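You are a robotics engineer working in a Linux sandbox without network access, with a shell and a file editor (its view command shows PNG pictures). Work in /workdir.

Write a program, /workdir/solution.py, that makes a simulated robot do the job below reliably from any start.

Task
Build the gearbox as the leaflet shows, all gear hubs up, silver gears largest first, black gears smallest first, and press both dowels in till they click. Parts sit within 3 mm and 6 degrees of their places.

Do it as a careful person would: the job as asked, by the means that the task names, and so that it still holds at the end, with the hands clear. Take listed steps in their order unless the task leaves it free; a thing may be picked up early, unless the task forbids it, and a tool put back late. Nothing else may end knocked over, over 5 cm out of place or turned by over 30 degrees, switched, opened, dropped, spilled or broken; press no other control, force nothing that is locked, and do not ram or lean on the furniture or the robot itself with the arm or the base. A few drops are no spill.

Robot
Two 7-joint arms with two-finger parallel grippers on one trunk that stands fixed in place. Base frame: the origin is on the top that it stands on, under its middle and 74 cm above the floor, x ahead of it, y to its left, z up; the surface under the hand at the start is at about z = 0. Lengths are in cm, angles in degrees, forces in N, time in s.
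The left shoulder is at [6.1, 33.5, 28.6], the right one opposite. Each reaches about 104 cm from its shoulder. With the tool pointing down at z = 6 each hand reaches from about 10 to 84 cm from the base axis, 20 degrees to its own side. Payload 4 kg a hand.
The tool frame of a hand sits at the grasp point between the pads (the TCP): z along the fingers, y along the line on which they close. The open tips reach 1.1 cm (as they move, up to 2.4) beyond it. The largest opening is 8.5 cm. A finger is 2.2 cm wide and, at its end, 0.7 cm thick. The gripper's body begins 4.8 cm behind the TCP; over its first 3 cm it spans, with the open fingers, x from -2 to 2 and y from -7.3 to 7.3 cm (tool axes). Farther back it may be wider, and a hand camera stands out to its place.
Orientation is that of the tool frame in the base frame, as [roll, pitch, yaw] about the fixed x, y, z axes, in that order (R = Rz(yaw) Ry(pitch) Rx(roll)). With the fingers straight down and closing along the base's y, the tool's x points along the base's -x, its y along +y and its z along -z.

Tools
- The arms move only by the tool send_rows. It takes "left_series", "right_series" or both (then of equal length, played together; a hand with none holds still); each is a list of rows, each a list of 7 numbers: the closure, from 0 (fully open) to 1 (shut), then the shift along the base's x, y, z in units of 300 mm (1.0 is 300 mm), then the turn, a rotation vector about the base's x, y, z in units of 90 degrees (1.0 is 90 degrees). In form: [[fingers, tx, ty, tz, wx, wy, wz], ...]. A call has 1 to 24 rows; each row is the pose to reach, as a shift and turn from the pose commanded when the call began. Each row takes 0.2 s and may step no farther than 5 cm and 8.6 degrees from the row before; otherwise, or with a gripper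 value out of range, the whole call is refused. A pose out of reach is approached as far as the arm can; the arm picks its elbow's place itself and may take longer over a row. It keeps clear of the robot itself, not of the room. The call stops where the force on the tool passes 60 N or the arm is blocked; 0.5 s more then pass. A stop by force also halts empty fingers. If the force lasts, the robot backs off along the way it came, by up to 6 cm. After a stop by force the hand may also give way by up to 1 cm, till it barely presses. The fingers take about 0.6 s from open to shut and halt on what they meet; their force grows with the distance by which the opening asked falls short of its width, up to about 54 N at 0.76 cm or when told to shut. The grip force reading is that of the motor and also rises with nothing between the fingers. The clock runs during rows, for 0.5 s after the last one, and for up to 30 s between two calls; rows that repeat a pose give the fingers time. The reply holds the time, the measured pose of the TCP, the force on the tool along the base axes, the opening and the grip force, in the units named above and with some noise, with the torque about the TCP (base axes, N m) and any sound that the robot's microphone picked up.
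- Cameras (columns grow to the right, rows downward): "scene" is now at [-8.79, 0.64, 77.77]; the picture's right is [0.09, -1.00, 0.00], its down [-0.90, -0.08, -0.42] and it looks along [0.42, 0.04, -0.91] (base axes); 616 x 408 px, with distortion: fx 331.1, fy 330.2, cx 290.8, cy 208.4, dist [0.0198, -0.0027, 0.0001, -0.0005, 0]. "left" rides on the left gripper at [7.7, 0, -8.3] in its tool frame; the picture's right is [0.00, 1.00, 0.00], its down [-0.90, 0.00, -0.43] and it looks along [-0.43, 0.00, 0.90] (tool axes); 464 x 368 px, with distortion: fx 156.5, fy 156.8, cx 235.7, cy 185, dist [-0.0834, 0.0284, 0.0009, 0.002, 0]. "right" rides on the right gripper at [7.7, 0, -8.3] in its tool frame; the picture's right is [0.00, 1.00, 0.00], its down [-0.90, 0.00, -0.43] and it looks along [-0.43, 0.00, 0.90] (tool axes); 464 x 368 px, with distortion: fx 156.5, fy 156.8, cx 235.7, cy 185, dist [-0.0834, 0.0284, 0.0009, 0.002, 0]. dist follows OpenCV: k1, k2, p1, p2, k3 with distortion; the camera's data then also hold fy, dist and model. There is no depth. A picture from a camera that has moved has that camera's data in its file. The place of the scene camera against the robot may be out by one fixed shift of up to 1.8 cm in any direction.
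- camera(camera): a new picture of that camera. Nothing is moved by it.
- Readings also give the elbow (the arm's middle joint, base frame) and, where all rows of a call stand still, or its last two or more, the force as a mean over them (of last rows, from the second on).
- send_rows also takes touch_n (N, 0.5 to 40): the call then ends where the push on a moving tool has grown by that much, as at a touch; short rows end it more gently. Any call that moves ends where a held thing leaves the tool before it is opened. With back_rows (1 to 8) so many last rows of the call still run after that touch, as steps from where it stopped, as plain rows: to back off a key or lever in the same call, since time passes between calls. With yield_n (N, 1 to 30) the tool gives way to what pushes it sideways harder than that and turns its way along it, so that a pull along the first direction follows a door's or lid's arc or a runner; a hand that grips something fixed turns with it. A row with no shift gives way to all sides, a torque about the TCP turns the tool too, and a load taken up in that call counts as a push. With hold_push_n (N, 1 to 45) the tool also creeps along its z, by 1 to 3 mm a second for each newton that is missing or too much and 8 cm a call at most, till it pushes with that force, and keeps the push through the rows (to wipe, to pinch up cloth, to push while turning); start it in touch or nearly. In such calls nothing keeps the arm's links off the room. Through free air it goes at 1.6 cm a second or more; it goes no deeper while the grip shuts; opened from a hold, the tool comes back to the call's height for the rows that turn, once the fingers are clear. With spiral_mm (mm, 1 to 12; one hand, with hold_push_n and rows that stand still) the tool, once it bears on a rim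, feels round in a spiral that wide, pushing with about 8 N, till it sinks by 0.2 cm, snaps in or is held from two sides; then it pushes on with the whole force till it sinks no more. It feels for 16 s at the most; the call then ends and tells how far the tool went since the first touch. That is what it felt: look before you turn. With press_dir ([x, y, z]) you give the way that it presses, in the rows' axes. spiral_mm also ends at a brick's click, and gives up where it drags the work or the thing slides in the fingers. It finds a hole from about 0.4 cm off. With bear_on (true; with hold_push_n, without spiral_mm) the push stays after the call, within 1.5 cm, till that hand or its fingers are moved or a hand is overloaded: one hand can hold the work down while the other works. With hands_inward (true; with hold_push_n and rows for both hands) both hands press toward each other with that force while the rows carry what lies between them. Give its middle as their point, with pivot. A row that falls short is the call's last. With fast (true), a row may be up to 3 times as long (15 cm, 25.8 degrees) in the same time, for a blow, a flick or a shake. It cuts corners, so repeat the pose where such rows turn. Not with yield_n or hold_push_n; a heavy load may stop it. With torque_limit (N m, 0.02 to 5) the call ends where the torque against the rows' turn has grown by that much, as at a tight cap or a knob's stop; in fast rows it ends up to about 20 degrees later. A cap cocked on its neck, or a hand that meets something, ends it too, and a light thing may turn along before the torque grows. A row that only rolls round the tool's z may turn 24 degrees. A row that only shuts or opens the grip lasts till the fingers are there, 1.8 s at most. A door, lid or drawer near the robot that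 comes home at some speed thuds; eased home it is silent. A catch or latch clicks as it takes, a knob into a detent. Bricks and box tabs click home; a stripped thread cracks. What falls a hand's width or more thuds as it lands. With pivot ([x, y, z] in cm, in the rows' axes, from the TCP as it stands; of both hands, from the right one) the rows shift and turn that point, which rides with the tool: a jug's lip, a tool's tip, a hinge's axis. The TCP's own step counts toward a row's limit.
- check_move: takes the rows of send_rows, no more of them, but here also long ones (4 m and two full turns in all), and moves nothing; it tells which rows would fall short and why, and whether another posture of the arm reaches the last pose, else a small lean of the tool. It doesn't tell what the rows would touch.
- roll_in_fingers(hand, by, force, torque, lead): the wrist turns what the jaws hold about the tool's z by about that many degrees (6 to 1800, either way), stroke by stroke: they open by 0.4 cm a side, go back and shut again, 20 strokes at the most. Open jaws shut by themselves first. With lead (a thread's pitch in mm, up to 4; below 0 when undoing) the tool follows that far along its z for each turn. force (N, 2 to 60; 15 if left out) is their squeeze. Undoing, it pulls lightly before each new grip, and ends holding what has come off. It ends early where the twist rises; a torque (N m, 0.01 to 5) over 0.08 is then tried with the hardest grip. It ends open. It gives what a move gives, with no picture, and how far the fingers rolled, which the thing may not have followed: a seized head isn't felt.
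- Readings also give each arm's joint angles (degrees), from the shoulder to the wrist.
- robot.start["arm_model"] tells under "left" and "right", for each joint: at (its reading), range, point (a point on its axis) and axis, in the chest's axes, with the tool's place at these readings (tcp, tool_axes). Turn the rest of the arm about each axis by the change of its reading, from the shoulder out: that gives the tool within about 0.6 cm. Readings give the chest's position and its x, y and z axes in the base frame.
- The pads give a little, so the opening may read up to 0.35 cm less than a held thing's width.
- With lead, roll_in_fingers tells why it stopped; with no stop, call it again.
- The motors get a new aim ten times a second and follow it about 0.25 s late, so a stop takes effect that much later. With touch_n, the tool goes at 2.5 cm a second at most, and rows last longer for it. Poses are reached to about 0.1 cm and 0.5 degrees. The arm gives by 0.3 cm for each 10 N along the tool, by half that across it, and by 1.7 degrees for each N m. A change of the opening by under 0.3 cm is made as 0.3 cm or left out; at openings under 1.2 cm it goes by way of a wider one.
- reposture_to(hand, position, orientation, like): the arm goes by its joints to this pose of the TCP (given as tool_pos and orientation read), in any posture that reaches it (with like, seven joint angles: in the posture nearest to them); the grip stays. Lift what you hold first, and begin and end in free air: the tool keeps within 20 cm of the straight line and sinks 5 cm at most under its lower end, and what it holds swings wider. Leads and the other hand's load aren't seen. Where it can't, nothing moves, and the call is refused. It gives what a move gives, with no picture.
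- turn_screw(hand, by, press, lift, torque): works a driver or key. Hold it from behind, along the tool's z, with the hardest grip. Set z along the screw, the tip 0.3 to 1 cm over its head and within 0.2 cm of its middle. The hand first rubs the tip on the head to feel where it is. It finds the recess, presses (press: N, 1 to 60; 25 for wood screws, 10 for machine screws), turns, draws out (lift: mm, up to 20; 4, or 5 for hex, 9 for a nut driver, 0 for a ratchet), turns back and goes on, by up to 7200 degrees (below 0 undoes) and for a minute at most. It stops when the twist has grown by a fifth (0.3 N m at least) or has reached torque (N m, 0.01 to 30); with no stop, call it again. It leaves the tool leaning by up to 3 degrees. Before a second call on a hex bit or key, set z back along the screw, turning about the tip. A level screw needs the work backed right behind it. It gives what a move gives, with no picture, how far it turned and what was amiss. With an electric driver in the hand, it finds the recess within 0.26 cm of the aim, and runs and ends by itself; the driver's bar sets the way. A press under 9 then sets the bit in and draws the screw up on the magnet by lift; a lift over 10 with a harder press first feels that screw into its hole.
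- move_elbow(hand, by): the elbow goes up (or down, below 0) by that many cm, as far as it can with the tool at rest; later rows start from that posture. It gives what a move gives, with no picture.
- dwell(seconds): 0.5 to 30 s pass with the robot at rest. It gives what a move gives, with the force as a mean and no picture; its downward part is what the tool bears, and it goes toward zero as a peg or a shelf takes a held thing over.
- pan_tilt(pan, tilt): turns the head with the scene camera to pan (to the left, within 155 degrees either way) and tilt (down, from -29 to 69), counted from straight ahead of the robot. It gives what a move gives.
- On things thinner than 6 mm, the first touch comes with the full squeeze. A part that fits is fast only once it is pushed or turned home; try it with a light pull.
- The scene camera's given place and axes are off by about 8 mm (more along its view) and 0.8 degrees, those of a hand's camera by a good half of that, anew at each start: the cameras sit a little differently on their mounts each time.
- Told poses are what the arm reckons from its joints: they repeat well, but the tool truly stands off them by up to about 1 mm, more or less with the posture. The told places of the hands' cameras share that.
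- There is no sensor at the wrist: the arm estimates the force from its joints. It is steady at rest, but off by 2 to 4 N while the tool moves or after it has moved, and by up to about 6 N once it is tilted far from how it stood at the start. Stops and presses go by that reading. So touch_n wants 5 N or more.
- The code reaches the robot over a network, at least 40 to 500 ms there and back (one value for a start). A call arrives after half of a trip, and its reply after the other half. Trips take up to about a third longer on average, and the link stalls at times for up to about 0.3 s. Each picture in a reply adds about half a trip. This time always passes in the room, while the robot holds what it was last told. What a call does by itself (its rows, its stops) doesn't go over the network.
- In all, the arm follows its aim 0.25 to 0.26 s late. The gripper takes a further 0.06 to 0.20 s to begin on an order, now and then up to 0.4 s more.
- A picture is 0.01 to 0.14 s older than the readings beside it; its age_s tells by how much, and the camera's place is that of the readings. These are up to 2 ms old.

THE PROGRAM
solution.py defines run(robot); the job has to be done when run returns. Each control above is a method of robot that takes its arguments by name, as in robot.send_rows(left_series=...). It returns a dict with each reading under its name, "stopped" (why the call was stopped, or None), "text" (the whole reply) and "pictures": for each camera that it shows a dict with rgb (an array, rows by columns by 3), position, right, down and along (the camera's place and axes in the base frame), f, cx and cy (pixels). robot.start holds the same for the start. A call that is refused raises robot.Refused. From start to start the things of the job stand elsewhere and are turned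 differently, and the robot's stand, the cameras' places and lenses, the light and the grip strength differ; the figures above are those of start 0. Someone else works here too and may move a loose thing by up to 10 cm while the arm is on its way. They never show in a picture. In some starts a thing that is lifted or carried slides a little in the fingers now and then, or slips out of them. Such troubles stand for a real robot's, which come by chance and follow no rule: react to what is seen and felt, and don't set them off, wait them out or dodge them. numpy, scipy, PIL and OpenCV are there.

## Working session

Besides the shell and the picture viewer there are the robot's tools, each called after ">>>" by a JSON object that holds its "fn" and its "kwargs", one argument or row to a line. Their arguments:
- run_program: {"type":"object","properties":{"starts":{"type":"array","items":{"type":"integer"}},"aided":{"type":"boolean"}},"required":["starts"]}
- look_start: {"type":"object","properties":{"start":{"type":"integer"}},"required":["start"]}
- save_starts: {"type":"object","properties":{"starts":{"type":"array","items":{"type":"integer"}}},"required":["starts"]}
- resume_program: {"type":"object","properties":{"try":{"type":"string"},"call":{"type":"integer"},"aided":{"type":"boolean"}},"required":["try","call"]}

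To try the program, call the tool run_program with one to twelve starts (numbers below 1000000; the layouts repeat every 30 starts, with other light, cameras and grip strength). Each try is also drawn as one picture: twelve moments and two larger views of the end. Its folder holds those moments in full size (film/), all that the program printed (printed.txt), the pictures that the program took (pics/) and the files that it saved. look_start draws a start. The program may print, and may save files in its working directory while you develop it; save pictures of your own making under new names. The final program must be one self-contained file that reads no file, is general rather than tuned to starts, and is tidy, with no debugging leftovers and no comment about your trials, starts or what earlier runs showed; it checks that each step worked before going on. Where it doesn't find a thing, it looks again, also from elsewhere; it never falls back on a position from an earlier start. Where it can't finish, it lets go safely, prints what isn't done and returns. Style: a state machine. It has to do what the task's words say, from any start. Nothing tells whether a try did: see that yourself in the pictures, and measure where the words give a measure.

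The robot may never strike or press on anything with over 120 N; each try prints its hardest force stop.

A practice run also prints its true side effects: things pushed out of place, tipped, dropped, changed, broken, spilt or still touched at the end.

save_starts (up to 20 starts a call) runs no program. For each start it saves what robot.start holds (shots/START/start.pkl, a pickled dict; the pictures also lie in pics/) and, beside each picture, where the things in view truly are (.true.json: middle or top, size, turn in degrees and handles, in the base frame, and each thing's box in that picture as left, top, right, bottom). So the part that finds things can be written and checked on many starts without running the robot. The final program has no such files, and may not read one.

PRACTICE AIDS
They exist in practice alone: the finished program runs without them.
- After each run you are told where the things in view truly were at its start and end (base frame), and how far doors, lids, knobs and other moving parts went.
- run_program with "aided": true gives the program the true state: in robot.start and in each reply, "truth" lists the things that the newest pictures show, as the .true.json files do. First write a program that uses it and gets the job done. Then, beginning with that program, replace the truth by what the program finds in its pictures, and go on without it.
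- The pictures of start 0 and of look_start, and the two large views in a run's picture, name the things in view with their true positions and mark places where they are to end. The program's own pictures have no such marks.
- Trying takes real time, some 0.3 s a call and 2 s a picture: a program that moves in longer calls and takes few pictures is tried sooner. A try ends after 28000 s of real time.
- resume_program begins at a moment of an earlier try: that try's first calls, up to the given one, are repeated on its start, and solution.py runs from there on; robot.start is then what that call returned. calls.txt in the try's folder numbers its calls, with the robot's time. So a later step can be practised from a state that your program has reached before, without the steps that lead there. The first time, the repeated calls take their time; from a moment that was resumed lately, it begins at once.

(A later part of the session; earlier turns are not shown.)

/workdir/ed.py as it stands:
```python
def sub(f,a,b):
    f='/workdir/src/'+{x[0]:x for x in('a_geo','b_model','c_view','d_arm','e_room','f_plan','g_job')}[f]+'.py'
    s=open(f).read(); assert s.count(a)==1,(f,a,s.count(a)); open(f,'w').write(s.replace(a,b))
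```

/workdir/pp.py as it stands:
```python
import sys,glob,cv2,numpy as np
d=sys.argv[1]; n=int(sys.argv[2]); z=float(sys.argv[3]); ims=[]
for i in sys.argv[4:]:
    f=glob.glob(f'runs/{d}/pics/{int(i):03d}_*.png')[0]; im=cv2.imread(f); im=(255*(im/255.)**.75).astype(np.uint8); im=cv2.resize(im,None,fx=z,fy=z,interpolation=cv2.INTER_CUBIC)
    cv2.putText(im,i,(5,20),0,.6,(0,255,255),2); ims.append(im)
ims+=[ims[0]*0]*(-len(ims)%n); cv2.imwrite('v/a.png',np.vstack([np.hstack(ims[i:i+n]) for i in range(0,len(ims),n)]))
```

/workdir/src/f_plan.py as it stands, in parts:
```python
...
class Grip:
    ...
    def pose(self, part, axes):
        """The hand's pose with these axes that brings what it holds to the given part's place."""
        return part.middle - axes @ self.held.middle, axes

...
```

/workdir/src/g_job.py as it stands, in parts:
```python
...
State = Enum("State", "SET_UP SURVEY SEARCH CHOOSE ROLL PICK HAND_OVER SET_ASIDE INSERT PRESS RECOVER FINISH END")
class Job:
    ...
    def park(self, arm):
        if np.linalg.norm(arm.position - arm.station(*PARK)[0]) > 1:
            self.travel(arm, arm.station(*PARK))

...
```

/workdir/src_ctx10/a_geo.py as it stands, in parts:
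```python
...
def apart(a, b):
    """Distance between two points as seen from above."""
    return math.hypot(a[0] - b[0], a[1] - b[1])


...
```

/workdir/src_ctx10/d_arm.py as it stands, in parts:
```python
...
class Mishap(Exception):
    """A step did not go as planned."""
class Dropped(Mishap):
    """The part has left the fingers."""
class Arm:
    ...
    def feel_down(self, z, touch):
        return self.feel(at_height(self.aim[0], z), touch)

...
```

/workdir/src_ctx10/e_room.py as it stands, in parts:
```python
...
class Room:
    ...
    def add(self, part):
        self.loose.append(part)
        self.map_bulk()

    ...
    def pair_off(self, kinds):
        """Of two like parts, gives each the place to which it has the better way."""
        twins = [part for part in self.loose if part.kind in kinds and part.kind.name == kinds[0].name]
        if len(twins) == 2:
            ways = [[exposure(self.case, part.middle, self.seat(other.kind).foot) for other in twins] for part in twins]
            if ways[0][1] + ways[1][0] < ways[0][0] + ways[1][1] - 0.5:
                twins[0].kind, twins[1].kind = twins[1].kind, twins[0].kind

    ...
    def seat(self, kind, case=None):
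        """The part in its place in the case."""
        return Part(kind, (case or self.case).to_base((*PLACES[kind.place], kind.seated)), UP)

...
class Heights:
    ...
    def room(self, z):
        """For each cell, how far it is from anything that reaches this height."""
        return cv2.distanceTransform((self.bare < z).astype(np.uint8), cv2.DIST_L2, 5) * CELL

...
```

>>> {"fn": "run_program", "kwargs": {
  "starts": [231,234,235,236]
}}

```text
start 231: the program ran to its end; ended at 836 s after 362 calls; force stops 1, the hardest at 60 N; side effects: none; picture: runs/051_start231/film.png
truly, at the start (base frame, cm): black mainshaft middle [44.9, -33.0, 6.7], turned -91.0 degrees; silver layshaft middle [44.7, -38.0, 6.0], turned -91.0 degrees; short kick spindle middle [25.6, -24.7, 3.8], turned -41.0 degrees; largest silver gear middle [43.4, 32.7, 0.8], turned -108.0 degrees; large silver gear middle [18.2, 24.5, 0.8], turned -81.0 degrees; medium silver gear middle [47.5, 17.8, 0.8], turned -99.0 degrees; small silver gear middle [13.1, -7.9, 0.8], turned -74.0 degrees; small black gear middle [46.6, -4.0, 0.8], turned -115.0 degrees; medium black gear middle [57.0, 20.8, 0.8], turned -140.0 degrees; large black gear middle [34.4, 13.9, 0.8], turned 61.0 degrees; kick pinion middle [27.9, -31.1, 0.8], turned -141.0 degrees; kick ratchet middle [46.0, -19.9, 0.5], turned -173.0 degrees; sealed bearing middle [14.2, -23.1, 0.5], turned -23.0 degrees; sealed bearing middle [21.4, -4.1, 0.5], turned 54.0 degrees; hollow dowel middle [50.6, -43.2, 0.6], turned 39.0 degrees; hollow dowel middle [39.1, -34.3, 0.6], turned -18.0 degrees
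truly, at the end (base frame, cm): black mainshaft middle [33.5, -8.6, 8.3], turned -17.0 degrees; silver layshaft middle [33.5, -12.8, 7.6], turned -31.0 degrees; short kick spindle middle [31.9, -17.3, 6.1], turned -38.0 degrees; largest silver gear middle [33.5, -12.8, 5.3], turned 176.0 degrees; large silver gear middle [18.2, 24.5, 0.8], turned -81.0 degrees; medium silver gear middle [47.5, 17.8, 0.8], turned -99.0 degrees; small silver gear middle [13.1, -7.9, 0.8], turned -74.0 degrees; small black gear middle [46.6, -4.0, 0.8], turned -115.0 degrees; medium black gear middle [57.0, 20.8, 0.8], turned -140.0 degrees; large black gear middle [34.4, 13.9, 0.8], turned 61.0 degrees; kick pinion middle [31.8, -17.2, 5.3], turned 164.0 degrees; kick ratchet middle [46.0, -19.9, 0.5], turned -173.0 degrees; sealed bearing middle [14.2, -23.1, 0.5], turned -23.0 degrees; sealed bearing middle [21.4, -4.1, 0.5], turned 54.0 degrees; hollow dowel middle [50.6, -43.2, 0.6], turned 39.0 degrees; hollow dowel middle [39.1, -34.3, 0.6], turned -18.0 degrees
INSERT kick pinion: the left arm stopped short: stopped in row 3 (left hand): the force on the tool passed its limit at 60 N (the readings are from after the stop); the commanded pose is now the measured one
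SET_ASIDE kick pinion: it slipped out of the fingers
CHOOSE kick pinion: it is not in sight
CHOOSE kick pinion: it is not in sight
CHOOSE kick pinion: it is not in sight
Not fitted: kick pinion (kick), kick ratchet (kick), small black gear (main), large silver gear (lay), medium black gear (main), medium silver gear (lay), large black gear (main), small silver gear (lay), sealed bearing (main), sealed bearing (lay), hollow dowel (near boss), hollow dowel (far boss)

start 234: the program ran to its end; ended at 1225 s after 608 calls; force stops 0; side effects: none; picture: runs/051_start234/film.png
truly, at the start (base frame, cm): black mainshaft middle [45.0, -15.2, 6.7], turned -92.0 degrees; silver layshaft middle [44.8, -20.2, 6.0], turned -92.0 degrees; short kick spindle middle [28.8, -23.0, 3.8], turned -75.0 degrees; largest silver gear middle [12.8, 4.4, 0.8], turned 24.0 degrees; large silver gear middle [46.4, 21.6, 0.8], turned 154.0 degrees; medium silver gear middle [22.1, 23.4, 0.8], turned -20.0 degrees; small silver gear middle [20.4, 6.4, 0.8], turned -70.0 degrees; small black gear middle [49.4, 34.5, 0.8], turned 23.0 degrees; medium black gear middle [31.0, 35.2, 0.8], turned -173.0 degrees; large black gear middle [45.3, 45.2, 0.8], turned 45.0 degrees; kick pinion middle [47.7, -38.6, 0.8], turned 94.0 degrees; kick ratchet middle [16.6, -6.8, 0.5], turned -64.0 degrees; sealed bearing middle [46.5, -5.9, 0.5], turned -54.0 degrees; sealed bearing middle [32.2, -33.1, 0.5], turned 124.0 degrees; hollow dowel middle [25.8, -31.8, 0.6], turned -68.0 degrees; hollow dowel middle [25.3, -37.6, 0.6], turned 81.0 degrees
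truly, at the end (base frame, cm): black mainshaft middle [33.5, 1.4, 8.3], turned -2.0 degrees; silver layshaft middle [33.5, -2.8, 7.6], turned -92.0 degrees; short kick spindle middle [31.9, -7.3, 6.1], turned -59.0 degrees; largest silver gear middle [33.5, -2.8, 5.3], turned -51.0 degrees; large silver gear middle [33.5, -2.8, 6.9], turned 94.0 degrees; medium silver gear middle [33.5, -2.8, 8.5], turned 131.0 degrees; small silver gear middle [33.5, -2.8, 10.1], turned -160.0 degrees; large black gear middle [33.5, 1.4, 10.1], turned -45.0 degrees; kick pinion middle [31.9, -7.3, 5.3], turned 137.0 degrees; kick ratchet middle [31.9, -7.3, 6.6], turned -19.0 degrees; sealed bearing middle [33.5, 1.4, 11.4], turned 97.0 degrees; sealed bearing middle [33.5, -2.8, 11.4], turned -146.0 degrees; hollow dowel middle [36.2, -8.1, 6.4], turned 60.0 degrees; hollow dowel middle [28.4, 5.1, 6.4], turned 124.0 degrees; folded orange t-shirt middle [30.0, 80.8, 2.9], turned -89.0 degrees; folded orange t-shirt middle [29.6, 79.8, 0.9], turned -91.0 degrees
PICK kick pinion: it is not where it was seen
INSERT medium black gear: it slipped out of the fingers
The gearbox is built.

start 235: the program ran to its end; ended at 1102 s after 483 calls; force stops 0; side effects: none; picture: runs/051_start235/film.png
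truly, at the start (base frame, cm): black mainshaft middle [43.4, -25.0, 6.7], turned -113.0 degrees; silver layshaft middle [41.5, -29.6, 6.0], turned -113.0 degrees; short kick spindle middle [27.9, -29.3, 3.8], turned 178.0 degrees; largest silver gear middle [16.2, 36.4, 0.8], turned -90.0 degrees; large silver gear middle [33.8, 28.3, 0.8], turned 173.0 degrees; medium silver gear middle [53.3, 45.2, 0.8], turned -52.0 degrees; small silver gear middle [14.6, 23.6, 0.8], turned -121.0 degrees; small black gear middle [20.4, 29.9, 0.8], turned -114.0 degrees; medium black gear middle [34.0, 35.3, 0.8], turned -172.0 degrees; large black gear middle [47.6, 32.4, 0.8], turned -29.0 degrees; kick pinion middle [26.8, -15.9, 0.8], turned 13.0 degrees; kick ratchet middle [39.5, -18.0, 0.5], turned -68.0 degrees; sealed bearing middle [46.8, 0.9, 0.5], turned -57.0 degrees; sealed bearing middle [13.9, -19.9, 0.5], turned 35.0 degrees; hollow dowel middle [12.6, -20.5, 1.6], turned -135.0 degrees; hollow dowel middle [50.6, -30.8, 0.6], turned -148.0 degrees
truly, at the end (base frame, cm): black mainshaft middle [33.5, 1.4, 8.3], turned -39.0 degrees; silver layshaft middle [33.5, -2.8, 7.6], turned -98.0 degrees; short kick spindle middle [31.9, -7.2, 6.1], turned -151.0 degrees; largest silver gear middle [33.5, -2.8, 5.3], turned 152.0 degrees; large silver gear middle [33.5, -2.8, 6.9], turned -142.0 degrees; medium silver gear middle [33.5, -2.8, 8.5], turned -157.0 degrees; small silver gear middle [33.5, -2.8, 10.1], turned 14.0 degrees; small black gear middle [33.5, 1.4, 6.9], turned -8.0 degrees; medium black gear middle [33.5, 1.4, 8.5], turned 98.0 degrees; large black gear middle [33.5, 1.4, 10.1], turned -88.0 degrees; kick pinion middle [31.8, -7.3, 5.3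], turned 148.0 degrees; kick ratchet middle [31.9, -7.2, 6.6], turned 21.0 degrees; sealed bearing middle [33.5, 1.4, 11.4], turned 3.0 degrees; sealed bearing middle [33.5, -2.8, 11.4], turned -85.0 degrees; hollow dowel middle [28.4, 5.1, 6.4], turned 180.0 degrees; hollow dowel middle [36.3, -8.1, 6.5], turned -121.0 degrees
The gearbox is built.

start 236: the program ran to its end; ended at 2126 s after 925 calls; force stops 0; side effects: none; picture: runs/051_start236/film.png
truly, at the start (base frame, cm): black mainshaft middle [42.9, -21.0, 6.7], turned -76.0 degrees; silver layshaft middle [44.1, -25.9, 6.0], turned -76.0 degrees; short kick spindle middle [37.8, -9.8, 4.6], turned 148.0 degrees; largest silver gear middle [53.8, 38.1, 0.8], turned 134.0 degrees; large silver gear middle [46.5, 14.4, 0.8], turned -100.0 degrees; medium silver gear middle [44.5, 27.1, 0.8], turned 15.0 degrees; small silver gear middle [22.0, 0.9, 0.8], turned -138.0 degrees; small black gear middle [10.3, 1.5, 0.8], turned -152.0 degrees; medium black gear middle [34.4, 38.9, 0.8], turned 89.0 degrees; large black gear middle [21.9, 32.8, 0.8], turned 100.0 degrees; kick pinion middle [26.3, -31.0, 0.8], turned -96.0 degrees; kick ratchet middle [45.4, -2.3, 0.5], turned -134.0 degrees; sealed bearing middle [19.9, -9.0, 0.5], turned 111.0 degrees; sealed bearing middle [10.4, -10.1, 0.5], turned 165.0 degrees; hollow dowel middle [23.5, -6.6, 0.6], turned 16.0 degrees; hollow dowel middle [47.0, -43.4, 0.6], turned -28.0 degrees
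truly, at the end (base frame, cm): black mainshaft middle [33.5, 1.4, 8.3], turned -1.0 degrees; silver layshaft middle [33.5, -2.8, 7.6], turned -106.0 degrees; short kick spindle middle [31.9, -7.3, 6.1], turned 139.0 degrees; largest silver gear middle [33.5, -2.8, 5.3], turned 99.0 degrees; large silver gear middle [33.5, -2.8, 6.9], turned 83.0 degrees; medium silver gear middle [33.5, -2.8, 8.5], turned -60.0 degrees; small silver gear middle [33.5, -2.8, 10.1], turned 132.0 degrees; small black gear middle [33.5, 1.4, 6.9], turned -62.0 degrees; medium black gear middle [33.5, 1.4, 8.5], turned -16.0 degrees; large black gear middle [33.5, 1.4, 10.1], turned -171.0 degrees; kick pinion middle [31.9, -7.3, 5.3], turned -98.0 degrees; kick ratchet middle [31.8, -7.2, 6.6], turned -29.0 degrees; sealed bearing middle [33.5, 1.4, 11.4], turned -159.0 degrees; sealed bearing middle [33.5, -2.8, 11.4], turned -90.0 degrees; hollow dowel middle [28.4, 5.1, 6.4], turned -95.0 degrees; hollow dowel middle [36.2, -8.1, 6.4], turned -171.0 degrees
INSERT short kick spindle: it slipped out of the fingers
PICK kick pinion: its top is felt at 0.87 cm
PICK kick pinion: its top is felt at 0.86 cm
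PICK kick pinion: its top is felt at 0.86 cm
INSERT kick pinion: it slipped out of the fingers
INSERT large silver gear: it slipped out of the fingers
The gearbox is built.
```

```bash
cd /workdir; ls runs/051_start231/pics/*.png | sed 's/.*\///; s/.png//; s/_left/L/; s/_right/R/' | tr '\n' ' ' | cut -c150-520; echo; sed -n 118,160p runs/051_start231/calls.txt | tr '\n' ';'; echo; cat rec.py; cat mv.sh log.sh
```

```text
 085R 087R 090R 092R 094R 097R 099R 101R 107R 113R 121R 127R 135R 141R 154L 165L 174L 176L 178L 180L 182L 184L 187L 189L 191L 193L 195L 202R 204R 206R 208R 211R 213R 215R 217R 219R 221R 224R 229R 231R 233R 238R 240R 242R 249L 251L 253L 257L 268L 282L 284L 286L 288L 291L 293L 295L 297L 299L 301L 303L 310R 312R 314R 316R 318R 320R 322R 324R 326R 328R 330R 336R 338R 340R 

118 239.3 s send_rows;119 245.3 s send_rows;120 246.2 s send_rows;121 247.8 s send_rows;122 253.3 s send_rows;123 258.7 s send_rows;124 260.7 s send_rows;125 260.8 s camera;126 262.4 s send_rows;127 263.3 s send_rows;128 265.0 s send_rows;129 266.2 s send_rows;130 267.5 s send_rows;131 268.5 s send_rows;132 270.2 s send_rows;133 271.6 s send_rows;134 276.4 s send_rows;135 276.5 s camera;136 279.3 s send_rows;137 282.8 s send_rows;138 284.3 s send_rows;139 285.9 s send_rows;140 287.1 s send_rows;141 288.7 s send_rows;142 292.0 s send_rows;143 292.1 s camera;144 295.8 s send_rows;145 295.9 s camera;146 297.9 s send_rows;147 298.0 s camera;148 300.1 s send_rows;149 300.2 s camera;150 303.1 s send_rows;151 303.3 s camera;152 306.3 s send_rows;153 306.4 s camera;154 308.9 s send_rows;155 309.0 s camera;156 312.5 s send_rows;157 312.5 s camera;158 316.0 s send_rows;159 316.1 s camera;160 319.2 s send_rows;


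# ---- development recorder
import pickle as _pk, time as _time, sys as _sys
np.set_printoptions(precision=2,suppress=True,linewidth=200)
class _Rec:
    def __init__(s,r): s.r=r; s.start=r.start; s.Refused=r.Refused; s.n=0; s.calls=0; s.last=r.start; s.truth=[]; s.job=None
    def tag(s):
        f=_sys._getframe(); names=[]
        while f:
            if isinstance(f.f_locals.get('self'),Job) and f.f_code.co_name not in('run','<listcomp>','<genexpr>'): names.append(f.f_code.co_name)
            f=f.f_back
        return '.'.join(names[::-1])
    def __getattr__(s,name):
        f=getattr(s.r,name)
        def call(**kw):
            r=f(**kw); s.calls+=1; J=s.job; kn=J.kind.name if J and J.kind else ''
            if name=='camera':
                s.n+=1; T=r.get('truth'); s.truth=(T['things'] if isinstance(T,dict) else T) or []
                ex={}
                if J:
                    ex=dict(kind=(J.kind.name,J.kind.place) if J.kind else None,fitted=[(k.name,k.place) for k in J.fitted],held=(J.grip.held.foot,J.grip.held.axis,J.grip.width) if J.grip else None,
                        loose=[(p.kind.name,p.kind.place,p.foot,p.axis) for p in J.room.loose] if J.room else [],call=s.calls)
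                    for a in J.arms:
                        if a.case: _pk.dump((a.case.origin,a.case.yaw,a.correction),open(a.side+'.cal','wb'))
                _pk.dump(dict(pictures=r['pictures'],truth=s.truth,tag=s.tag(),ex=ex,state={k:v for k,v in s.last.items() if k not in('pictures','truth')}),open('p%03d.pkl'%s.n,'wb'))
                with open('moves.txt','a') as o: print(s.calls,'PIC',s.n,s.tag(),file=o)
            elif name!='check_move':
                s.last=r
                h=kw.get('hand') or ('left' if 'left_series' in kw else 'right')
                ex=[l[:150].replace(': the force on the tool changed by as much as was asked','').split('; the commanded')[0] for l in r['text'].split('\n') if not l.startswith(('stops so','left_','right_','chest','head','time','left joints','right joints'))]
                foot=''
                if J and J.grip and J.grip.arm.loaded and J.grip.arm.side==h:
                    foot='foot %.2f'%J.grip.held.in_base((np.array(r[h+'_tool_pos']),Rotation.from_euler('xyz',r[h+'_orientation'],degrees=True).as_matrix())).foot[2]
                with open('moves.txt','a') as o: print(s.calls,r['time'],s.tag(),'['+kn+']',h[0],name[:4],{k:v for k,v in kw.items() if k in('touch_n','hold_push_n','spiral_mm')} or '',r[h+'_tool_pos'],[round(x) for x in r[h+'_orientation']],'F',r[h+'_ft_force'],'gap',r[h+'_finger_gap'],foot,'j',[round(x) for x in r[h+'_joint angles']],ex or '',file=o)
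            return r
        return call
def _note(*a):
    with open('moves.txt','a') as o: print(_R[0].calls,'NOTE',*a,file=o)
_R=[None]; _v,_c,_f=Room.examine,Room.confirm,Room.find_parts
def _verify(s,g,views):
    _J.clear(); r=_v(s,g,views); p=r[0]; _note('verify',g.kind.name,g.middle,g.axis,'->',(p.middle,p.axis),np.array(_J)); return r
_J=[]; _j=Room.judge
def _judge(s,*a,**k):
    r=_j(s,*a,**k); _J.append(r[1]); return r
Room.judge=_judge
def _confirm(s,p,view):
    r=_c(s,p,view); _note('confirm',p.kind.name,p.middle,'->',r and (r.middle-p.middle,r.axis)); return r
def _find(s,*a):
    _f(s,*a); _note('found',[(p.kind.name,p.middle.round(1).tolist()) for p in s.loose] if len(s.loose)<5 else len(s.loose))
Room.examine,Room.confirm,Room.find_parts=_verify,_confirm,_find
_se,_ss=Salvage.examine,Salvage.suspects
def _sexamine(s,g,views):
    p,c=_se(s,g,views); _note('salvage',g.kind.name,s.room.case.to_local(g.middle),'->',s.room.case.to_local(p.middle),p.axis,'%.2f'%c); return p,c
def _ssus(s,k):
    r=_ss(s,k); _note('suspects',k.name,len(s.views),[(s.room.case.to_local(p.middle),round(float(s.cost(p,s.views)),2)) for p in r]); return r
Salvage.examine,Salvage.suspects=_sexamine,_ssus
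def run(robot):
    _R[0]=R=_Rec(globals().get("WRAP",lambda r:r)(robot)); R.job=J=Job(R)
    try: J.run()
    finally:
        for a in J.arms:
            if a.case: _pk.dump((a.case.origin,a.case.yaw,a.correction),open(a.side+'.cal','wb'))
        print('time',R.last['time'],'calls',R.calls,'pics',R.n,'cpu %.0f'%_time.process_time(),'MB',__import__('resource').getrusage(0).ru_maxrss//1000)
#!/bin/bash
# mv.sh dir from to
awk -v a=$2 -v b=$3 '$1>=a && $1<=b' $1/moves.txt | sed -E "s/ send//; s/\[[a-z]+ [a-z ]+\]//; s/ j \[[^]]*\]//; s/'touch_n': /t/; s/, /,/g; s/  +/ /g" | cut -c1-${4:-210}
sed 's/\["stopped in row \([0-9]*\)[^:]*: the force on the tool changed.*/TOUCH \1/' $1/printed.txt | cut -c1-${2:-200}
```

```bash
cd /workdir && python pp.py 051_start231 2 1.5 154 165 174 176
```

```text
(no output)
```

View /workdir/v/a.png

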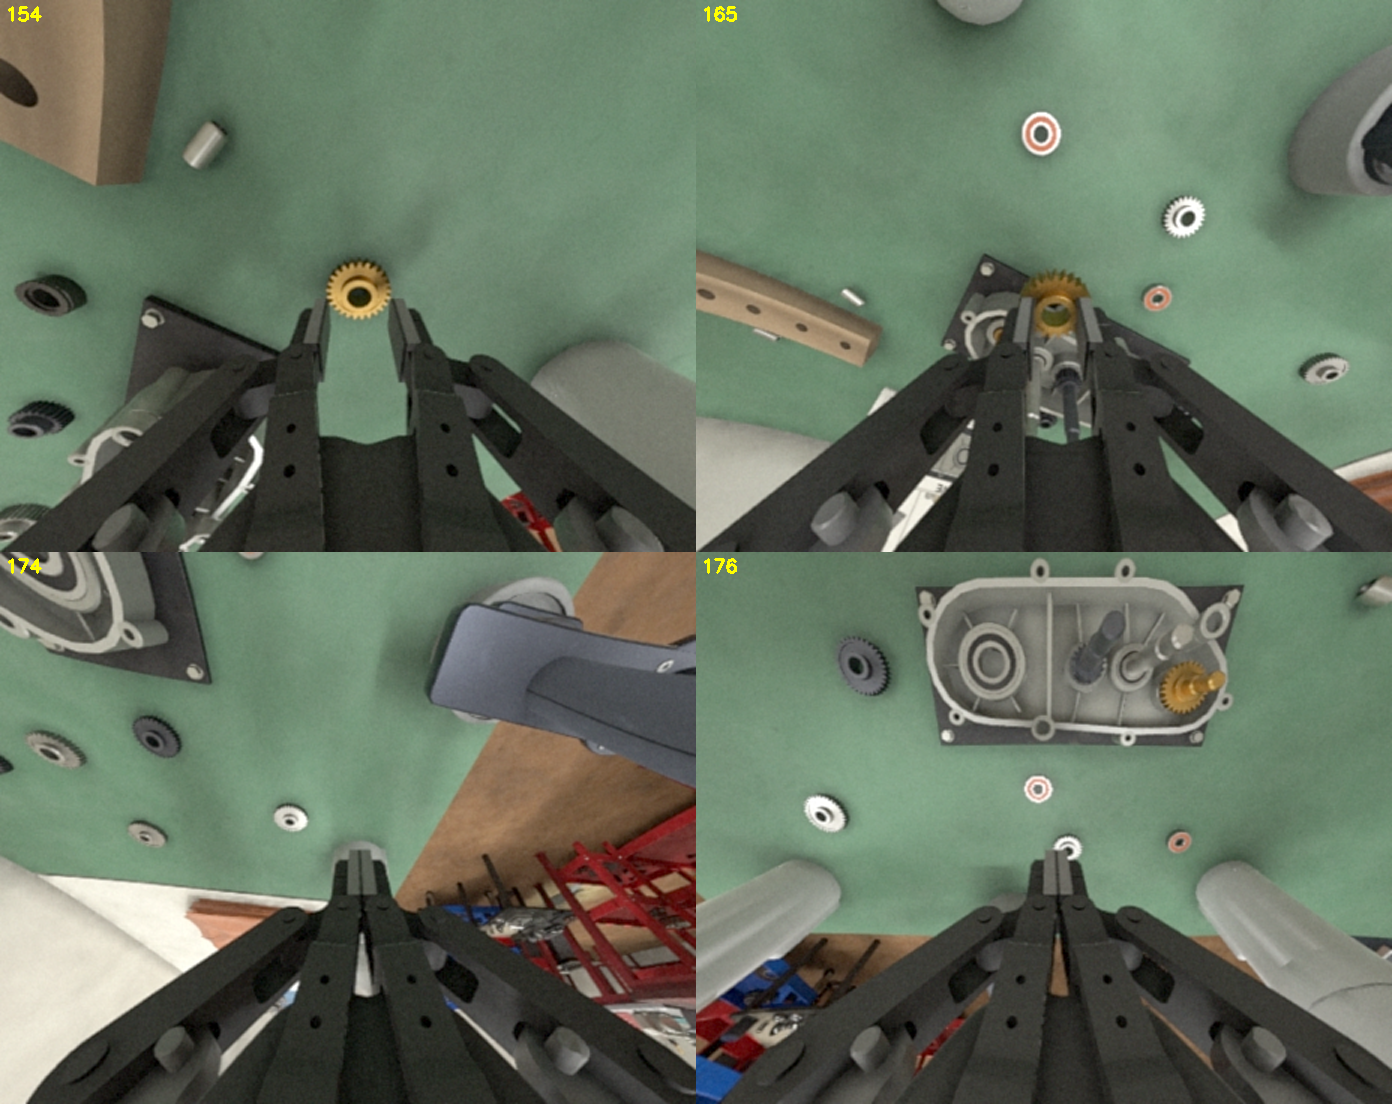

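```bash
cd /workdir && cat > show_start.py <<'P'
def run(robot):
    print('\n'.join(l[:330] for l in robot.start['text'].split('\n') if not l.startswith(('chest','head','right_' ,'left_elbow','left_joint'))))
P
cp show_start.py solution.py
```

```text
(no output)
```

>>> {"fn": "resume_program", "kwargs": {
  "try": "051_start231",
  "call": 137
}}

```text
start 231: the program ran to its end; ended at 283 s after 0 calls; force stops 1, the hardest at 60 N; side effects: gb pinion is still touched; picture: runs/052_start231/film.png
truly, at the start (base frame, cm): black mainshaft middle [44.9, -33.0, 6.7], turned -91.0 degrees; silver layshaft middle [44.7, -38.0, 6.0], turned -91.0 degrees; short kick spindle middle [25.6, -24.7, 3.8], turned -41.0 degrees; largest silver gear middle [43.4, 32.7, 0.8], turned -108.0 degrees; large silver gear middle [18.2, 24.5, 0.8], turned -81.0 degrees; medium silver gear middle [47.5, 17.8, 0.8], turned -99.0 degrees; small silver gear middle [13.1, -7.9, 0.8], turned -74.0 degrees; small black gear middle [46.6, -4.0, 0.8], turned -115.0 degrees; medium black gear middle [57.0, 20.8, 0.8], turned -140.0 degrees; large black gear middle [34.4, 13.9, 0.8], turned 61.0 degrees; kick pinion middle [27.9, -31.1, 0.8], turned -141.0 degrees; kick ratchet middle [46.0, -19.9, 0.5], turned -173.0 degrees; sealed bearing middle [14.2, -23.1, 0.5], turned -23.0 degrees; sealed bearing middle [21.4, -4.1, 0.5], turned 54.0 degrees; hollow dowel middle [50.6, -43.2, 0.6], turned 39.0 degrees; hollow dowel middle [39.1, -34.3, 0.6], turned -18.0 degrees
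truly, at the end (base frame, cm): black mainshaft middle [33.5, -8.6, 8.3], turned -17.0 degrees; silver layshaft middle [33.5, -12.8, 7.6], turned -31.0 degrees; short kick spindle middle [31.8, -17.3, 6.1], turned -32.0 degrees; largest silver gear middle [43.4, 32.7, 0.8], turned -108.0 degrees; large silver gear middle [18.2, 24.5, 0.8], turned -81.0 degrees; medium silver gear middle [47.5, 17.8, 0.8], turned -99.0 degrees; small silver gear middle [13.1, -7.9, 0.8], turned -74.0 degrees; small black gear middle [46.6, -4.0, 0.8], turned -115.0 degrees; medium black gear middle [57.0, 20.8, 0.8], turned -140.0 degrees; large black gear middle [34.4, 13.9, 0.8], turned 61.0 degrees; kick pinion middle [31.8, -17.2, 5.3], turned 139.0 degrees; kick ratchet middle [46.0, -19.9, 0.5], turned -173.0 degrees; sealed bearing middle [14.2, -23.1, 0.5], turned -23.0 degrees; sealed bearing middle [21.4, -4.1, 0.5], turned 54.0 degrees; hollow dowel middle [50.6, -43.2, 0.6], turned 39.0 degrees; hollow dowel middle [39.1, -34.3, 0.6], turned -18.0 degrees
time: 282.8
left_tool_pos: [31.96, -17.17, 8.2]
left_orientation: [179.8, 0.2, -149.7]
left_ft_force: [1.2, -1.9, 1.4]
left_moment: [0.05, 0.04, 0.02]
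left_finger_gap: 2.23
left_grasp_force: 48.7
left joints allow a turn about the tool's z of: [120.0, -300.0]
stops so far: 1, the hardest at 60 N
stopped in row 3 (left hand): the force on the tool passed its limit at 60 N (the readings are from after the stop); the commanded pose is now the measured one
```

>>> {"fn": "resume_program", "kwargs": {
  "try": "051_start231",
  "call": 138
}}

```text
start 231: the program ran to its end; ended at 284 s after 0 calls; force stops 1, the hardest at 60 N; side effects: none; picture: runs/053_start231/film.png
truly, at the start (base frame, cm): black mainshaft middle [44.9, -33.0, 6.7], turned -91.0 degrees; silver layshaft middle [44.7, -38.0, 6.0], turned -91.0 degrees; short kick spindle middle [25.6, -24.7, 3.8], turned -41.0 degrees; largest silver gear middle [43.4, 32.7, 0.8], turned -108.0 degrees; large silver gear middle [18.2, 24.5, 0.8], turned -81.0 degrees; medium silver gear middle [47.5, 17.8, 0.8], turned -99.0 degrees; small silver gear middle [13.1, -7.9, 0.8], turned -74.0 degrees; small black gear middle [46.6, -4.0, 0.8], turned -115.0 degrees; medium black gear middle [57.0, 20.8, 0.8], turned -140.0 degrees; large black gear middle [34.4, 13.9, 0.8], turned 61.0 degrees; kick pinion middle [27.9, -31.1, 0.8], turned -141.0 degrees; kick ratchet middle [46.0, -19.9, 0.5], turned -173.0 degrees; sealed bearing middle [14.2, -23.1, 0.5], turned -23.0 degrees; sealed bearing middle [21.4, -4.1, 0.5], turned 54.0 degrees; hollow dowel middle [50.6, -43.2, 0.6], turned 39.0 degrees; hollow dowel middle [39.1, -34.3, 0.6], turned -18.0 degrees
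truly, at the end (base frame, cm): black mainshaft middle [33.5, -8.6, 8.3], turned -17.0 degrees; silver layshaft middle [33.5, -12.8, 7.6], turned -31.0 degrees; short kick spindle middle [31.9, -17.3, 6.1], turned -38.0 degrees; largest silver gear middle [43.4, 32.7, 0.8], turned -108.0 degrees; large silver gear middle [18.2, 24.5, 0.8], turned -81.0 degrees; medium silver gear middle [47.5, 17.8, 0.8], turned -99.0 degrees; small silver gear middle [13.1, -7.9, 0.8], turned -74.0 degrees; small black gear middle [46.6, -4.0, 0.8], turned -115.0 degrees; medium black gear middle [57.0, 20.8, 0.8], turned -140.0 degrees; large black gear middle [34.4, 13.9, 0.8], turned 61.0 degrees; kick pinion middle [31.8, -17.2, 5.3], turned 164.0 degrees; kick ratchet middle [46.0, -19.9, 0.5], turned -173.0 degrees; sealed bearing middle [14.2, -23.1, 0.5], turned -23.0 degrees; sealed bearing middle [21.4, -4.1, 0.5], turned 54.0 degrees; hollow dowel middle [50.6, -43.2, 0.6], turned 39.0 degrees; hollow dowel middle [39.1, -34.3, 0.6], turned -18.0 degrees
time: 284.3
left_tool_pos: [31.79, -16.95, 14.6]
left_orientation: [179.6, 0.3, -149.3]
left_ft_force: [0.9, -1.9, 0.2]
left_moment: [0.23, 0.09, 0.02]
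left_finger_gap: 0.0
left_grasp_force: 39.2
left joints allow a turn about the tool's z of: [120.0, -300.0]
stops so far: 1, the hardest at 60 N
stopped in row 4 (left hand): the held thing left the tool; the commanded pose is now the measured one
```

>>> {"fn": "resume_program", "kwargs": {
  "try": "051_start231",
  "call": 139
}}

```text
start 231: the program ran to its end; ended at 286 s after 0 calls; force stops 1, the hardest at 60 N; side effects: none; picture: runs/054_start231/film.png
truly, at the start (base frame, cm): black mainshaft middle [44.9, -33.0, 6.7], turned -91.0 degrees; silver layshaft middle [44.7, -38.0, 6.0], turned -91.0 degrees; short kick spindle middle [25.6, -24.7, 3.8], turned -41.0 degrees; largest silver gear middle [43.4, 32.7, 0.8], turned -108.0 degrees; large silver gear middle [18.2, 24.5, 0.8], turned -81.0 degrees; medium silver gear middle [47.5, 17.8, 0.8], turned -99.0 degrees; small silver gear middle [13.1, -7.9, 0.8], turned -74.0 degrees; small black gear middle [46.6, -4.0, 0.8], turned -115.0 degrees; medium black gear middle [57.0, 20.8, 0.8], turned -140.0 degrees; large black gear middle [34.4, 13.9, 0.8], turned 61.0 degrees; kick pinion middle [27.9, -31.1, 0.8], turned -141.0 degrees; kick ratchet middle [46.0, -19.9, 0.5], turned -173.0 degrees; sealed bearing middle [14.2, -23.1, 0.5], turned -23.0 degrees; sealed bearing middle [21.4, -4.1, 0.5], turned 54.0 degrees; hollow dowel middle [50.6, -43.2, 0.6], turned 39.0 degrees; hollow dowel middle [39.1, -34.3, 0.6], turned -18.0 degrees
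truly, at the end (base frame, cm): black mainshaft middle [33.5, -8.6, 8.3], turned -17.0 degrees; silver layshaft middle [33.5, -12.8, 7.6], turned -31.0 degrees; short kick spindle middle [31.9, -17.3, 6.1], turned -38.0 degrees; largest silver gear middle [43.4, 32.7, 0.8], turned -108.0 degrees; large silver gear middle [18.2, 24.5, 0.8], turned -81.0 degrees; medium silver gear middle [47.5, 17.8, 0.8], turned -99.0 degrees; small silver gear middle [13.1, -7.9, 0.8], turned -74.0 degrees; small black gear middle [46.6, -4.0, 0.8], turned -115.0 degrees; medium black gear middle [57.0, 20.8, 0.8], turned -140.0 degrees; large black gear middle [34.4, 13.9, 0.8], turned 61.0 degrees; kick pinion middle [31.8, -17.2, 5.3], turned 164.0 degrees; kick ratchet middle [46.0, -19.9, 0.5], turned -173.0 degrees; sealed bearing middle [14.2, -23.1, 0.5], turned -23.0 degrees; sealed bearing middle [21.4, -4.1, 0.5], turned 54.0 degrees; hollow dowel middle [50.6, -43.2, 0.6], turned 39.0 degrees; hollow dowel middle [39.1, -34.3, 0.6], turned -18.0 degrees
time: 285.9
left_tool_pos: [31.81, -16.97, 14.6]
left_orientation: [179.5, 0.3, -149.3]
left_ft_force: [0.6, -2.0, 0.3]
left_mean force: [0.64, -1.96, 0.32]
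left_moment: [0.24, 0.03, 0.05]
left_finger_gap: 3.2
left_grasp_force: 0.1
left joints allow a turn about the tool's z of: [120.0, -300.0]
stops so far: 1, the hardest at 60 N
```

```bash
cd /workdir && grep -h "hub_is_up" runs/047_start206/moves.txt | grep touch_n | sed -E "s/ j \[[^]]*\]//" | cut -c1-250; echo; grep -h " insert " runs/047_start206/moves.txt runs/047_start205/moves.txt| grep touch_n | sed -E "s/ j \[[^]]*\]//" | cut -c1-230 | head -40; grep -l "its limit" runs/*/moves.txt | wc -l;  grep -h "its limit" runs/0[34]*/moves.txt | sed -E "s/ j \[[^]]*\]//" | cut -c1-220 | head -20
```

```text
130 308.0 pick.hub_is_up [kick pinion] l send {'touch_n': 7} [26.27, -31.15, 3.27] [-180, 0, -60] F [-0.8, 1.8, 4.5] gap 2.72  
205 486.6 pick.hub_is_up [kick pinion] l send {'touch_n': 7} [26.31, -31.24, 3.29] [-180, 0, -105] F [-0.7, -0.6, 3.8] gap 2.68  ['stopped in row 2 (left hand)']
230 535.9 pick.hub_is_up [largest silver gear] l send {'touch_n': 7} [53.63, 38.06, 3.3] [180, 0, -30] F [-1.1, 1.4, 0.4] gap 2.72  ['stopped in row 2 (left hand)']
267 622.1 pick.hub_is_up [small black gear] r send {'touch_n': 7} [10.81, 1.5, 3.6] [180, 34, 0] F [0.0, -2.4, 1.8] gap 2.68  ['stopped in row 2 (right hand)']
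347 796.8 pick.hub_is_up [large silver gear] l send {'touch_n': 7} [44.81, 6.0, 3.31] [-180, 0, -15] F [-1.2, 1.5, 0.3] gap 2.68  ['stopped in row 2 (left hand)']
355 808.4 pick.hub_is_up [large silver gear] l send {'touch_n': 7} [44.58, 5.98, 3.29] [-180, 0, -15] F [-0.4, 1.5, 1.1] gap 2.68  ['stopped in row 2 (left hand)']
374 846.4 pick.hub_is_up [medium black gear] l send {'touch_n': 7} [33.75, 38.7, 3.52] [180, 12, 15] F [-1.3, 1.7, 0.6] gap 2.72  ['stopped in row 2 (left hand)']
391 881.5 pick.hub_is_up [medium silver gear] l send {'touch_n': 7} [44.43, 27.19, 3.32] [-180, 0, -120] F [-0.7, 2.0, 1.1] gap 2.68  ['stopped in row 2 (left hand)']
412 933.1 pick.hub_is_up [large black gear] r send {'touch_n': 7} [21.31, 33.07, 3.55] [-180, 12, -15] F [-0.7, -2.4, 1.8] gap 2.72  ['stopped in row 2 (right hand)']
430 968.5 pick.hub_is_up [small silver gear] r send {'touch_n': 7} [22.02, 0.88, 3.36] [-180, 0, -180] F [0.2, -2.3, 2.5] gap 2.68  ['stopped in row 2 (right hand)']

94 230.3 insert [short kick spindle] r send {'touch_n': 8} [31.89, -7.26, 10.73] [180, 0, -30] F [-1.7, -2.2, -0.3] gap 1.2 foot 2.36 ['stopped in row 2 (right hand)']
106 253.6 insert [silver layshaft] r send {'touch_n': 8} [33.5, -2.77, 13.64] [180, 0, -15] F [1.5, -2.9, -0.5] gap 1.2 foot 2.27 ['stopped in row 2 (right hand)']
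118 277.0 insert [black mainshaft] r send {'touch_n': 8} [33.52, 1.48, 15.07] [-180, 0, 60] F [0.0, -2.0, -1.4] gap 1.2 foot 2.30 ['stopped in row 2 (right hand)']
215 506.2 insert [kick pinion] l send {'touch_n': 8} [31.94, -7.19, 10.95] [180, 0, 30] F [-0.4, 0.9, -1.6] gap 2.28 foot 7.44 ['stopped in row 2 (left hand)']
216 508.6 insert [kick pinion] l send {'touch_n': 22} [31.89, -7.18, 8.01] [-180, 0, 30] F [-5.4, 5.3, 13.1] gap 2.24 foot 4.50 
239 557.1 insert [largest silver gear] l send {'touch_n': 8} [33.46, -2.66, 8.05] [180, 0, -90] F [-0.5, 1.4, -1.0] gap 2.24 foot 4.54 
255 593.0 insert [kick ratchet] l send {'touch_n': 8} [31.76, -7.19, 8.64] [180, 0, 30] F [-1.3, 1.0, 0.7] gap 2.76 foot 6.11 ['stopped in row 3 (left hand)']
277 645.3 insert [small black gear] r send {'touch_n': 8} [33.51, 2.38, 8.78] [-180, 34, 90] F [0.0, -2.3, 1.2] gap 3.24 foot 6.10 ['stopped in row 5 (right hand)']
365 830.3 insert [large silver gear] l send {'touch_n': 8} [33.47, -2.64, 8.38] [180, 0, -90] F [-1.5, 2.0, -0.4] gap 4.88 foot 6.12 ['stopped in row 3 (left hand)']
383 867.4 insert [medium black gear] l send {'touch_n': 8} [33.47, 1.37, 10.29] [-180, 12, -90] F [-0.9, 1.4, 1.3] gap 4.0 foot 7.72 ['stopped in row 3 (left hand)']
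400 901.3 insert [medium silver gear] l send {'touch_n': 8} [33.46, -2.6, 10.09] [-180, 0, -90] F [-0.5, 1.7, 0.8] gap 4.16 foot 7.71 ['stopped in row 3 (left hand)']
422 954.4 insert [large black gear] r send {'touch_n': 8} [33.42, 1.63, 11.75] [-180, 12, 105] F [-0.1, -1.5, 1.0] gap 4.64 foot 9.28 ['stopped in row 3 (right hand)']
439 987.7 insert [small silver gear] r send {'touch_n': 8} [33.48, -2.83, 11.72] [-180, 0, 90] F [-2.1, -2.9, 1.3] gap 3.48 foot 9.26 ['stopped in row 3 (right hand)']
456 1029.2 insert [sealed bearing] l send {'touch_n': 8} [33.52, 1.39, 16.24] [-180, 0, -75] F [-0.5, 1.0, -2.6] gap 3.2 foot 13.75 ['stopped in row 2 (left hand)']
457 1030.7 insert [sealed bearing] l send {'touch_n': 22} [33.63, 1.38, 15.89] [-180, 0, -75] F [-0.1, 0.5, -5.4] gap 3.2 foot 13.40 ['stopped in row 1 (left hand)']
495 1091.0 insert [sealed bearing] l send {'touch_n': 8} [33.49, -2.71, 14.7] [180, 0, -120] F [-1.7, 0.2, -1.0] gap 3.16 foot 12.21 ['stopped in row 1 (left hand)']
496 1092.5 insert [sealed bearing] l send {'touch_n': 22} [33.59, -2.79, 14.38] [-180, 0, -120] F [-1.6, 2.3, -6.1] gap 3.16 foot 11.89 ['stopped in row 2 (left hand)']
563 1224.7 insert [hollow dowel] r send {'touch_n': 8} [28.34, 5.1, 9.87] [-180, 0, 135] F [0.9, -2.7, 0.7] gap 1.2 foot 5.90 ['stopped in row 1 (right hand)']
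564 1226.2 insert [hollow dowel] r send {'touch_n': 22} [28.37, 5.14, 9.71] [-180, 0, 135] F [-2.5, -7.5, 20.8] gap 1.2 foot 5.74 
613 1329.9 insert [hollow dowel] l send {'touch_n': 8} [36.19, -8.14, 9.8] [-180, 0, -45] F [0.7, -2.4, -1.7] gap 1.2 foot 5.83 ['stopped in row 1 (left hand)']
614 1331.5 insert [hollow dowel] l send {'touch_n': 22} [36.19, -8.12, 9.73] [-180, 0, -45] F [-2.5, 2.3, 16.8] gap 1.2 foot 5.76 
170 391.8 insert [short kick spindle] r send {'touch_n': 8} [31.75, -7.28, 10.72] [-180, -2, -30] F [0.0, 0.4, 1.5] gap 1.21 foot 2.30 ['stopped in row 2 (right hand)']
183 416.1 insert [silver layshaft] r send {'touch_n': 8} [33.51, -2.93, 13.68] [-180, 0, 0] F [0.1, -0.1, 1.6] gap 1.21 foot 2.31 ['stopped in row 2 (right hand)']
195 438.7 insert [black mainshaft] r send {'touch_n': 8} [33.53, 1.36, 16.73] [-180, 0, 60] F [0.9, -0.8, -0.6] gap 1.17 foot 3.96 ['stopped in row 1 (right hand)']
218 505.2 insert [kick pinion] l send {'touch_n': 8} [31.83, -7.28, 8.02] [-180, 0, 30] F [-0.4, -0.3, 1.3] gap 2.26 foot 4.51 ['stopped in row 3 (left hand)']
237 544.3 insert [largest silver gear] l send {'touch_n': 8} [33.13, -3.49, 7.05] [-180, 34, -120] F [-2.2, 1.9, -3.1] gap 5.58 foot 4.66 
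257 590.3 insert [kick ratchet] r send {'touch_n': 8} [31.94, -7.14, 8.7] [-179, 12, 75] F [-0.6, 0.0, 2.9] gap 2.77 foot 6.01 ['stopped in row 3 (right hand)']
278 633.0 insert [small black gear] l send {'touch_n': 8} [34.12, 2.07, 8.77] [-179, 34, 46] F [1.0, 1.7, 1.4] gap 3.24 foot 6.09 ['stopped in row 4 (left hand)']
300 684.0 insert [large silver gear] r send {'touch_n': 8} [33.53, -2.86, 8.39] [-179, 0, 90] F [-1.5, 0.2, 1.7] gap 4.88 foot 6.13 ['stopped in row 3 (right hand)']
319 723.7 insert [medium black gear] l send {'touch_n': 8} [33.45, 1.2, 10.26] [-180, 12, -89] F [-1.5, -0.7, 0.5] gap 3.98 foot 7.69 ['stopped in row 3 (left hand)']
338 758.7 insert [medium silver gear] l send {'touch_n': 8} [33.48, -2.75, 10.05] [-180, 0, -89] F [-0.7, 0.0, 0.2] gap 4.17 foot 7.67 ['stopped in row 3 (left hand)']
355 791.2 insert [large black gear] l send {'touch_n': 8} [33.4, 1.47, 11.58] [180, 0, -74] F [0.0, 0.8, 0.2] gap 4.68 foot 9.28 ['stopped in row 3 (left hand)']
377 839.4 insert [small silver gear] r send {'touch_n': 8} [33.51, -2.32, 11.96] [-178, 24, 90] F [0.5, 0.2, 2.2] gap 3.47 foot 9.27 ['stopped in row 3 (right hand)']
497 1130.0 insert [sealed bearing] l send {'touch_n': 8} [33.38, 1.49, 15.91] [180, 0, -74] F [0.9, 1.1, -5.5] gap 3.16 foot 13.42 ['stopped in row 2 (left hand)']
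498 1132.2 insert [sealed bearing] l send {'touch_n': 22} [33.52, 1.37, 13.92] [180, 0, -74] F [0.1, 1.7, 14.0] gap 3.16 foot 11.43 
658 1496.1 insert [sealed bearing] l send {'touch_n': 8} [33.48, -2.75, 14.84] [180, 0, -75] F [1.1, -0.5, -4.1] gap 3.2 foot 12.35 ['stopped in row 1 (left hand)']
659 1497.7 insert [sealed bearing] l send {'touch_n': 22} [33.59, -2.96, 14.63] [-180, 0, -75] F [0.4, 1.0, -0.7] gap 3.2 foot 12.14 ['stopped in row 2 (left hand)']
719 1611.2 insert [hollow dowel] l send {'touch_n': 8} [36.21, -8.13, 9.84] [-180, 0, -45] F [0.7, -1.8, -0.5] gap 1.21 foot 5.87 ['stopped in row 1 (left hand)']
720 1612.6 insert [hollow dowel] l send {'touch_n': 22} [36.23, -8.16, 9.76] [-180, -1, -45] F [-2.6, 1.9, 17.3] gap 1.21 foot 5.79 
904 2010.7 insert [hollow dowel] r send {'touch_n': 8} [28.41, 5.03, 9.86] [180, 0, 135] F [0.0, -0.4, -0.9] gap 1.21 foot 5.89 ['stopped in row 1 (right hand)']
2
```

```bash
cd /workdir && python - <<'P'
from ed import sub
sub('d','''        if short or stopped and (not feeling or "its limit" in stopped):''','''        if short or stopped and not feeling:''')
sub('g','''        touched = arm.feel_down(over[0][2] - 2, touch=7)
''','''        arm.feel_down(over[0][2] - 2, touch=7)
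''')
sub('g','''        if not touched or not 0.7 < height < 1.9:''','''        if not 0.7 < height < 1.9:''')
sub('g','''        if not arm.feel_down(pose[0][2] - 0.6, touch=6) or abs(arm.position[2] - pose[0][2]) > 0.45:
''','''        arm.feel_down(pose[0][2] - 0.8, touch=6)
        if abs(arm.position[2] - pose[0][2]) > 0.45:
''')
sub('g','''        self.distrusted = []    # parts that were not where a survey had them
''','''        self.distrusted = []    # parts that were not where a survey had them
        self.lost = set()       # kinds that have slipped out of the fingers since their seats were last felt
''')
sub('g','''                self.tries[self.kind] += 1
                state = State.END''','''                self.tries[self.kind] += 1
                if isinstance(trouble, Dropped):
                    self.lost.add(self.kind)
                state = State.END''')
sub('g','''        self.room.pair_off(due)
''','''        for kind in filter(self.may_be_home, due):
            return self.check_seat(kind)
        self.room.pair_off(due)
''')
sub('g','''    def choose(self):
''','''    def may_be_home(self, kind):
        """Whether a part may have fallen onto its own seat: it has left the fingers and is seen nowhere else."""
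        part = self.room.part(kind)
        return kind in self.lost and (not part or apart(part.middle, self.room.seat(kind).foot) < 0.8)

    def check_seat(self, kind):
        """Gets ready to feel for a lost part on its seat."""
        self.kind = kind
        self.lost.remove(kind)
        self.room.loose = [part for part in self.room.loose if part.kind != kind]
        for arm in self.arms:
            self.park(arm)
        return State.PRESS

    def choose(self):
''')
sub('g','''        for kind in filter(self.may_be_home, due):
            return self.check_seat(kind)
''','''        if kind := next(filter(self.may_be_home, due), None):
            return self.check_seat(kind)
''')
sub('g','''            raise Dropped("it is not on its seat")''','''            raise Mishap("it is not on its seat")''')
P
awk 'length>120 {print FILENAME": "FNR}' src/*.py; cat chaos2.py; grep -n "Dropped" src/*.py
```

```text
# ---- practice harness: lets go of parts over the open case
class _Chaos:
    def __init__(s,r):
        s.r=r; s.start=r.start; s.Refused=r.Refused; s.done=Counter()
        s.rng=np.random.default_rng(int(abs(r.start['left_tool_pos'][0])*1000+r.start['pictures']['scene']['f']*100)); s.first=s.rng.integers(FIRST[0],FIRST[1])
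    def __getattr__(s,name):
        f=getattr(s.r,name)
        if name!='send_rows': return f
        def call(**kw):
            J=_R[0].job; key=next(k for k in kw if k.endswith('series')); arm=J.arms[key[0]=='r']; rows=np.array(kw[key])
            if arm.loaded and len(kw)==1 and not s.done[J.kind] and _R[0].tag().endswith('insert.travel') and KINDS.index(J.kind)>=s.first:
                P=J.grip.part.middle+rows[:,1:4]*30; goal=J.room.seat(J.kind).foot; d=np.linalg.norm((P-goal)[:,:2],axis=1)
                if d[-1]<.6 and d[0]>7:
                    s.done[J.kind]+=1; want=s.rng.uniform(.3,5.5); k=int(np.argmax(d<want)); u=(d[k-1]-want)/(d[k-1]-d[k]); op=max(0,1-(arm.gap+1.5)/WIDEST)
                    if s.rng.random()<PDROP and k<20:
                        last=rows[k-1]+u*(rows[k]-rows[k-1]); new=rows[:k].tolist()+[[op,*last[1:].tolist()]]*4
                        f(**{key:new}); r=f(**{key:[[1,0,0,0,0,0,0]]*3})
                        r['stopped']='the held thing left the tool'; r['text']+='\nFORCED: the held thing left the tool'
                        print('  drop',J.kind.name,arm.case.to_local(P[k-1]+u*(P[k]-P[k-1])).round(1)); return r
            return f(**kw)
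        return call
WRAP=_Chaos; PDROP=0.8; FIRST=(1,12); MOST_TRIES=6
src/d_arm.py:12:class Dropped(Mishap):
src/d_arm.py:109:            raise Dropped("it slipped out of the fingers")
src/g_job.py:51:                if isinstance(trouble, Dropped):
src/g_job.py:480:        except Dropped:
```

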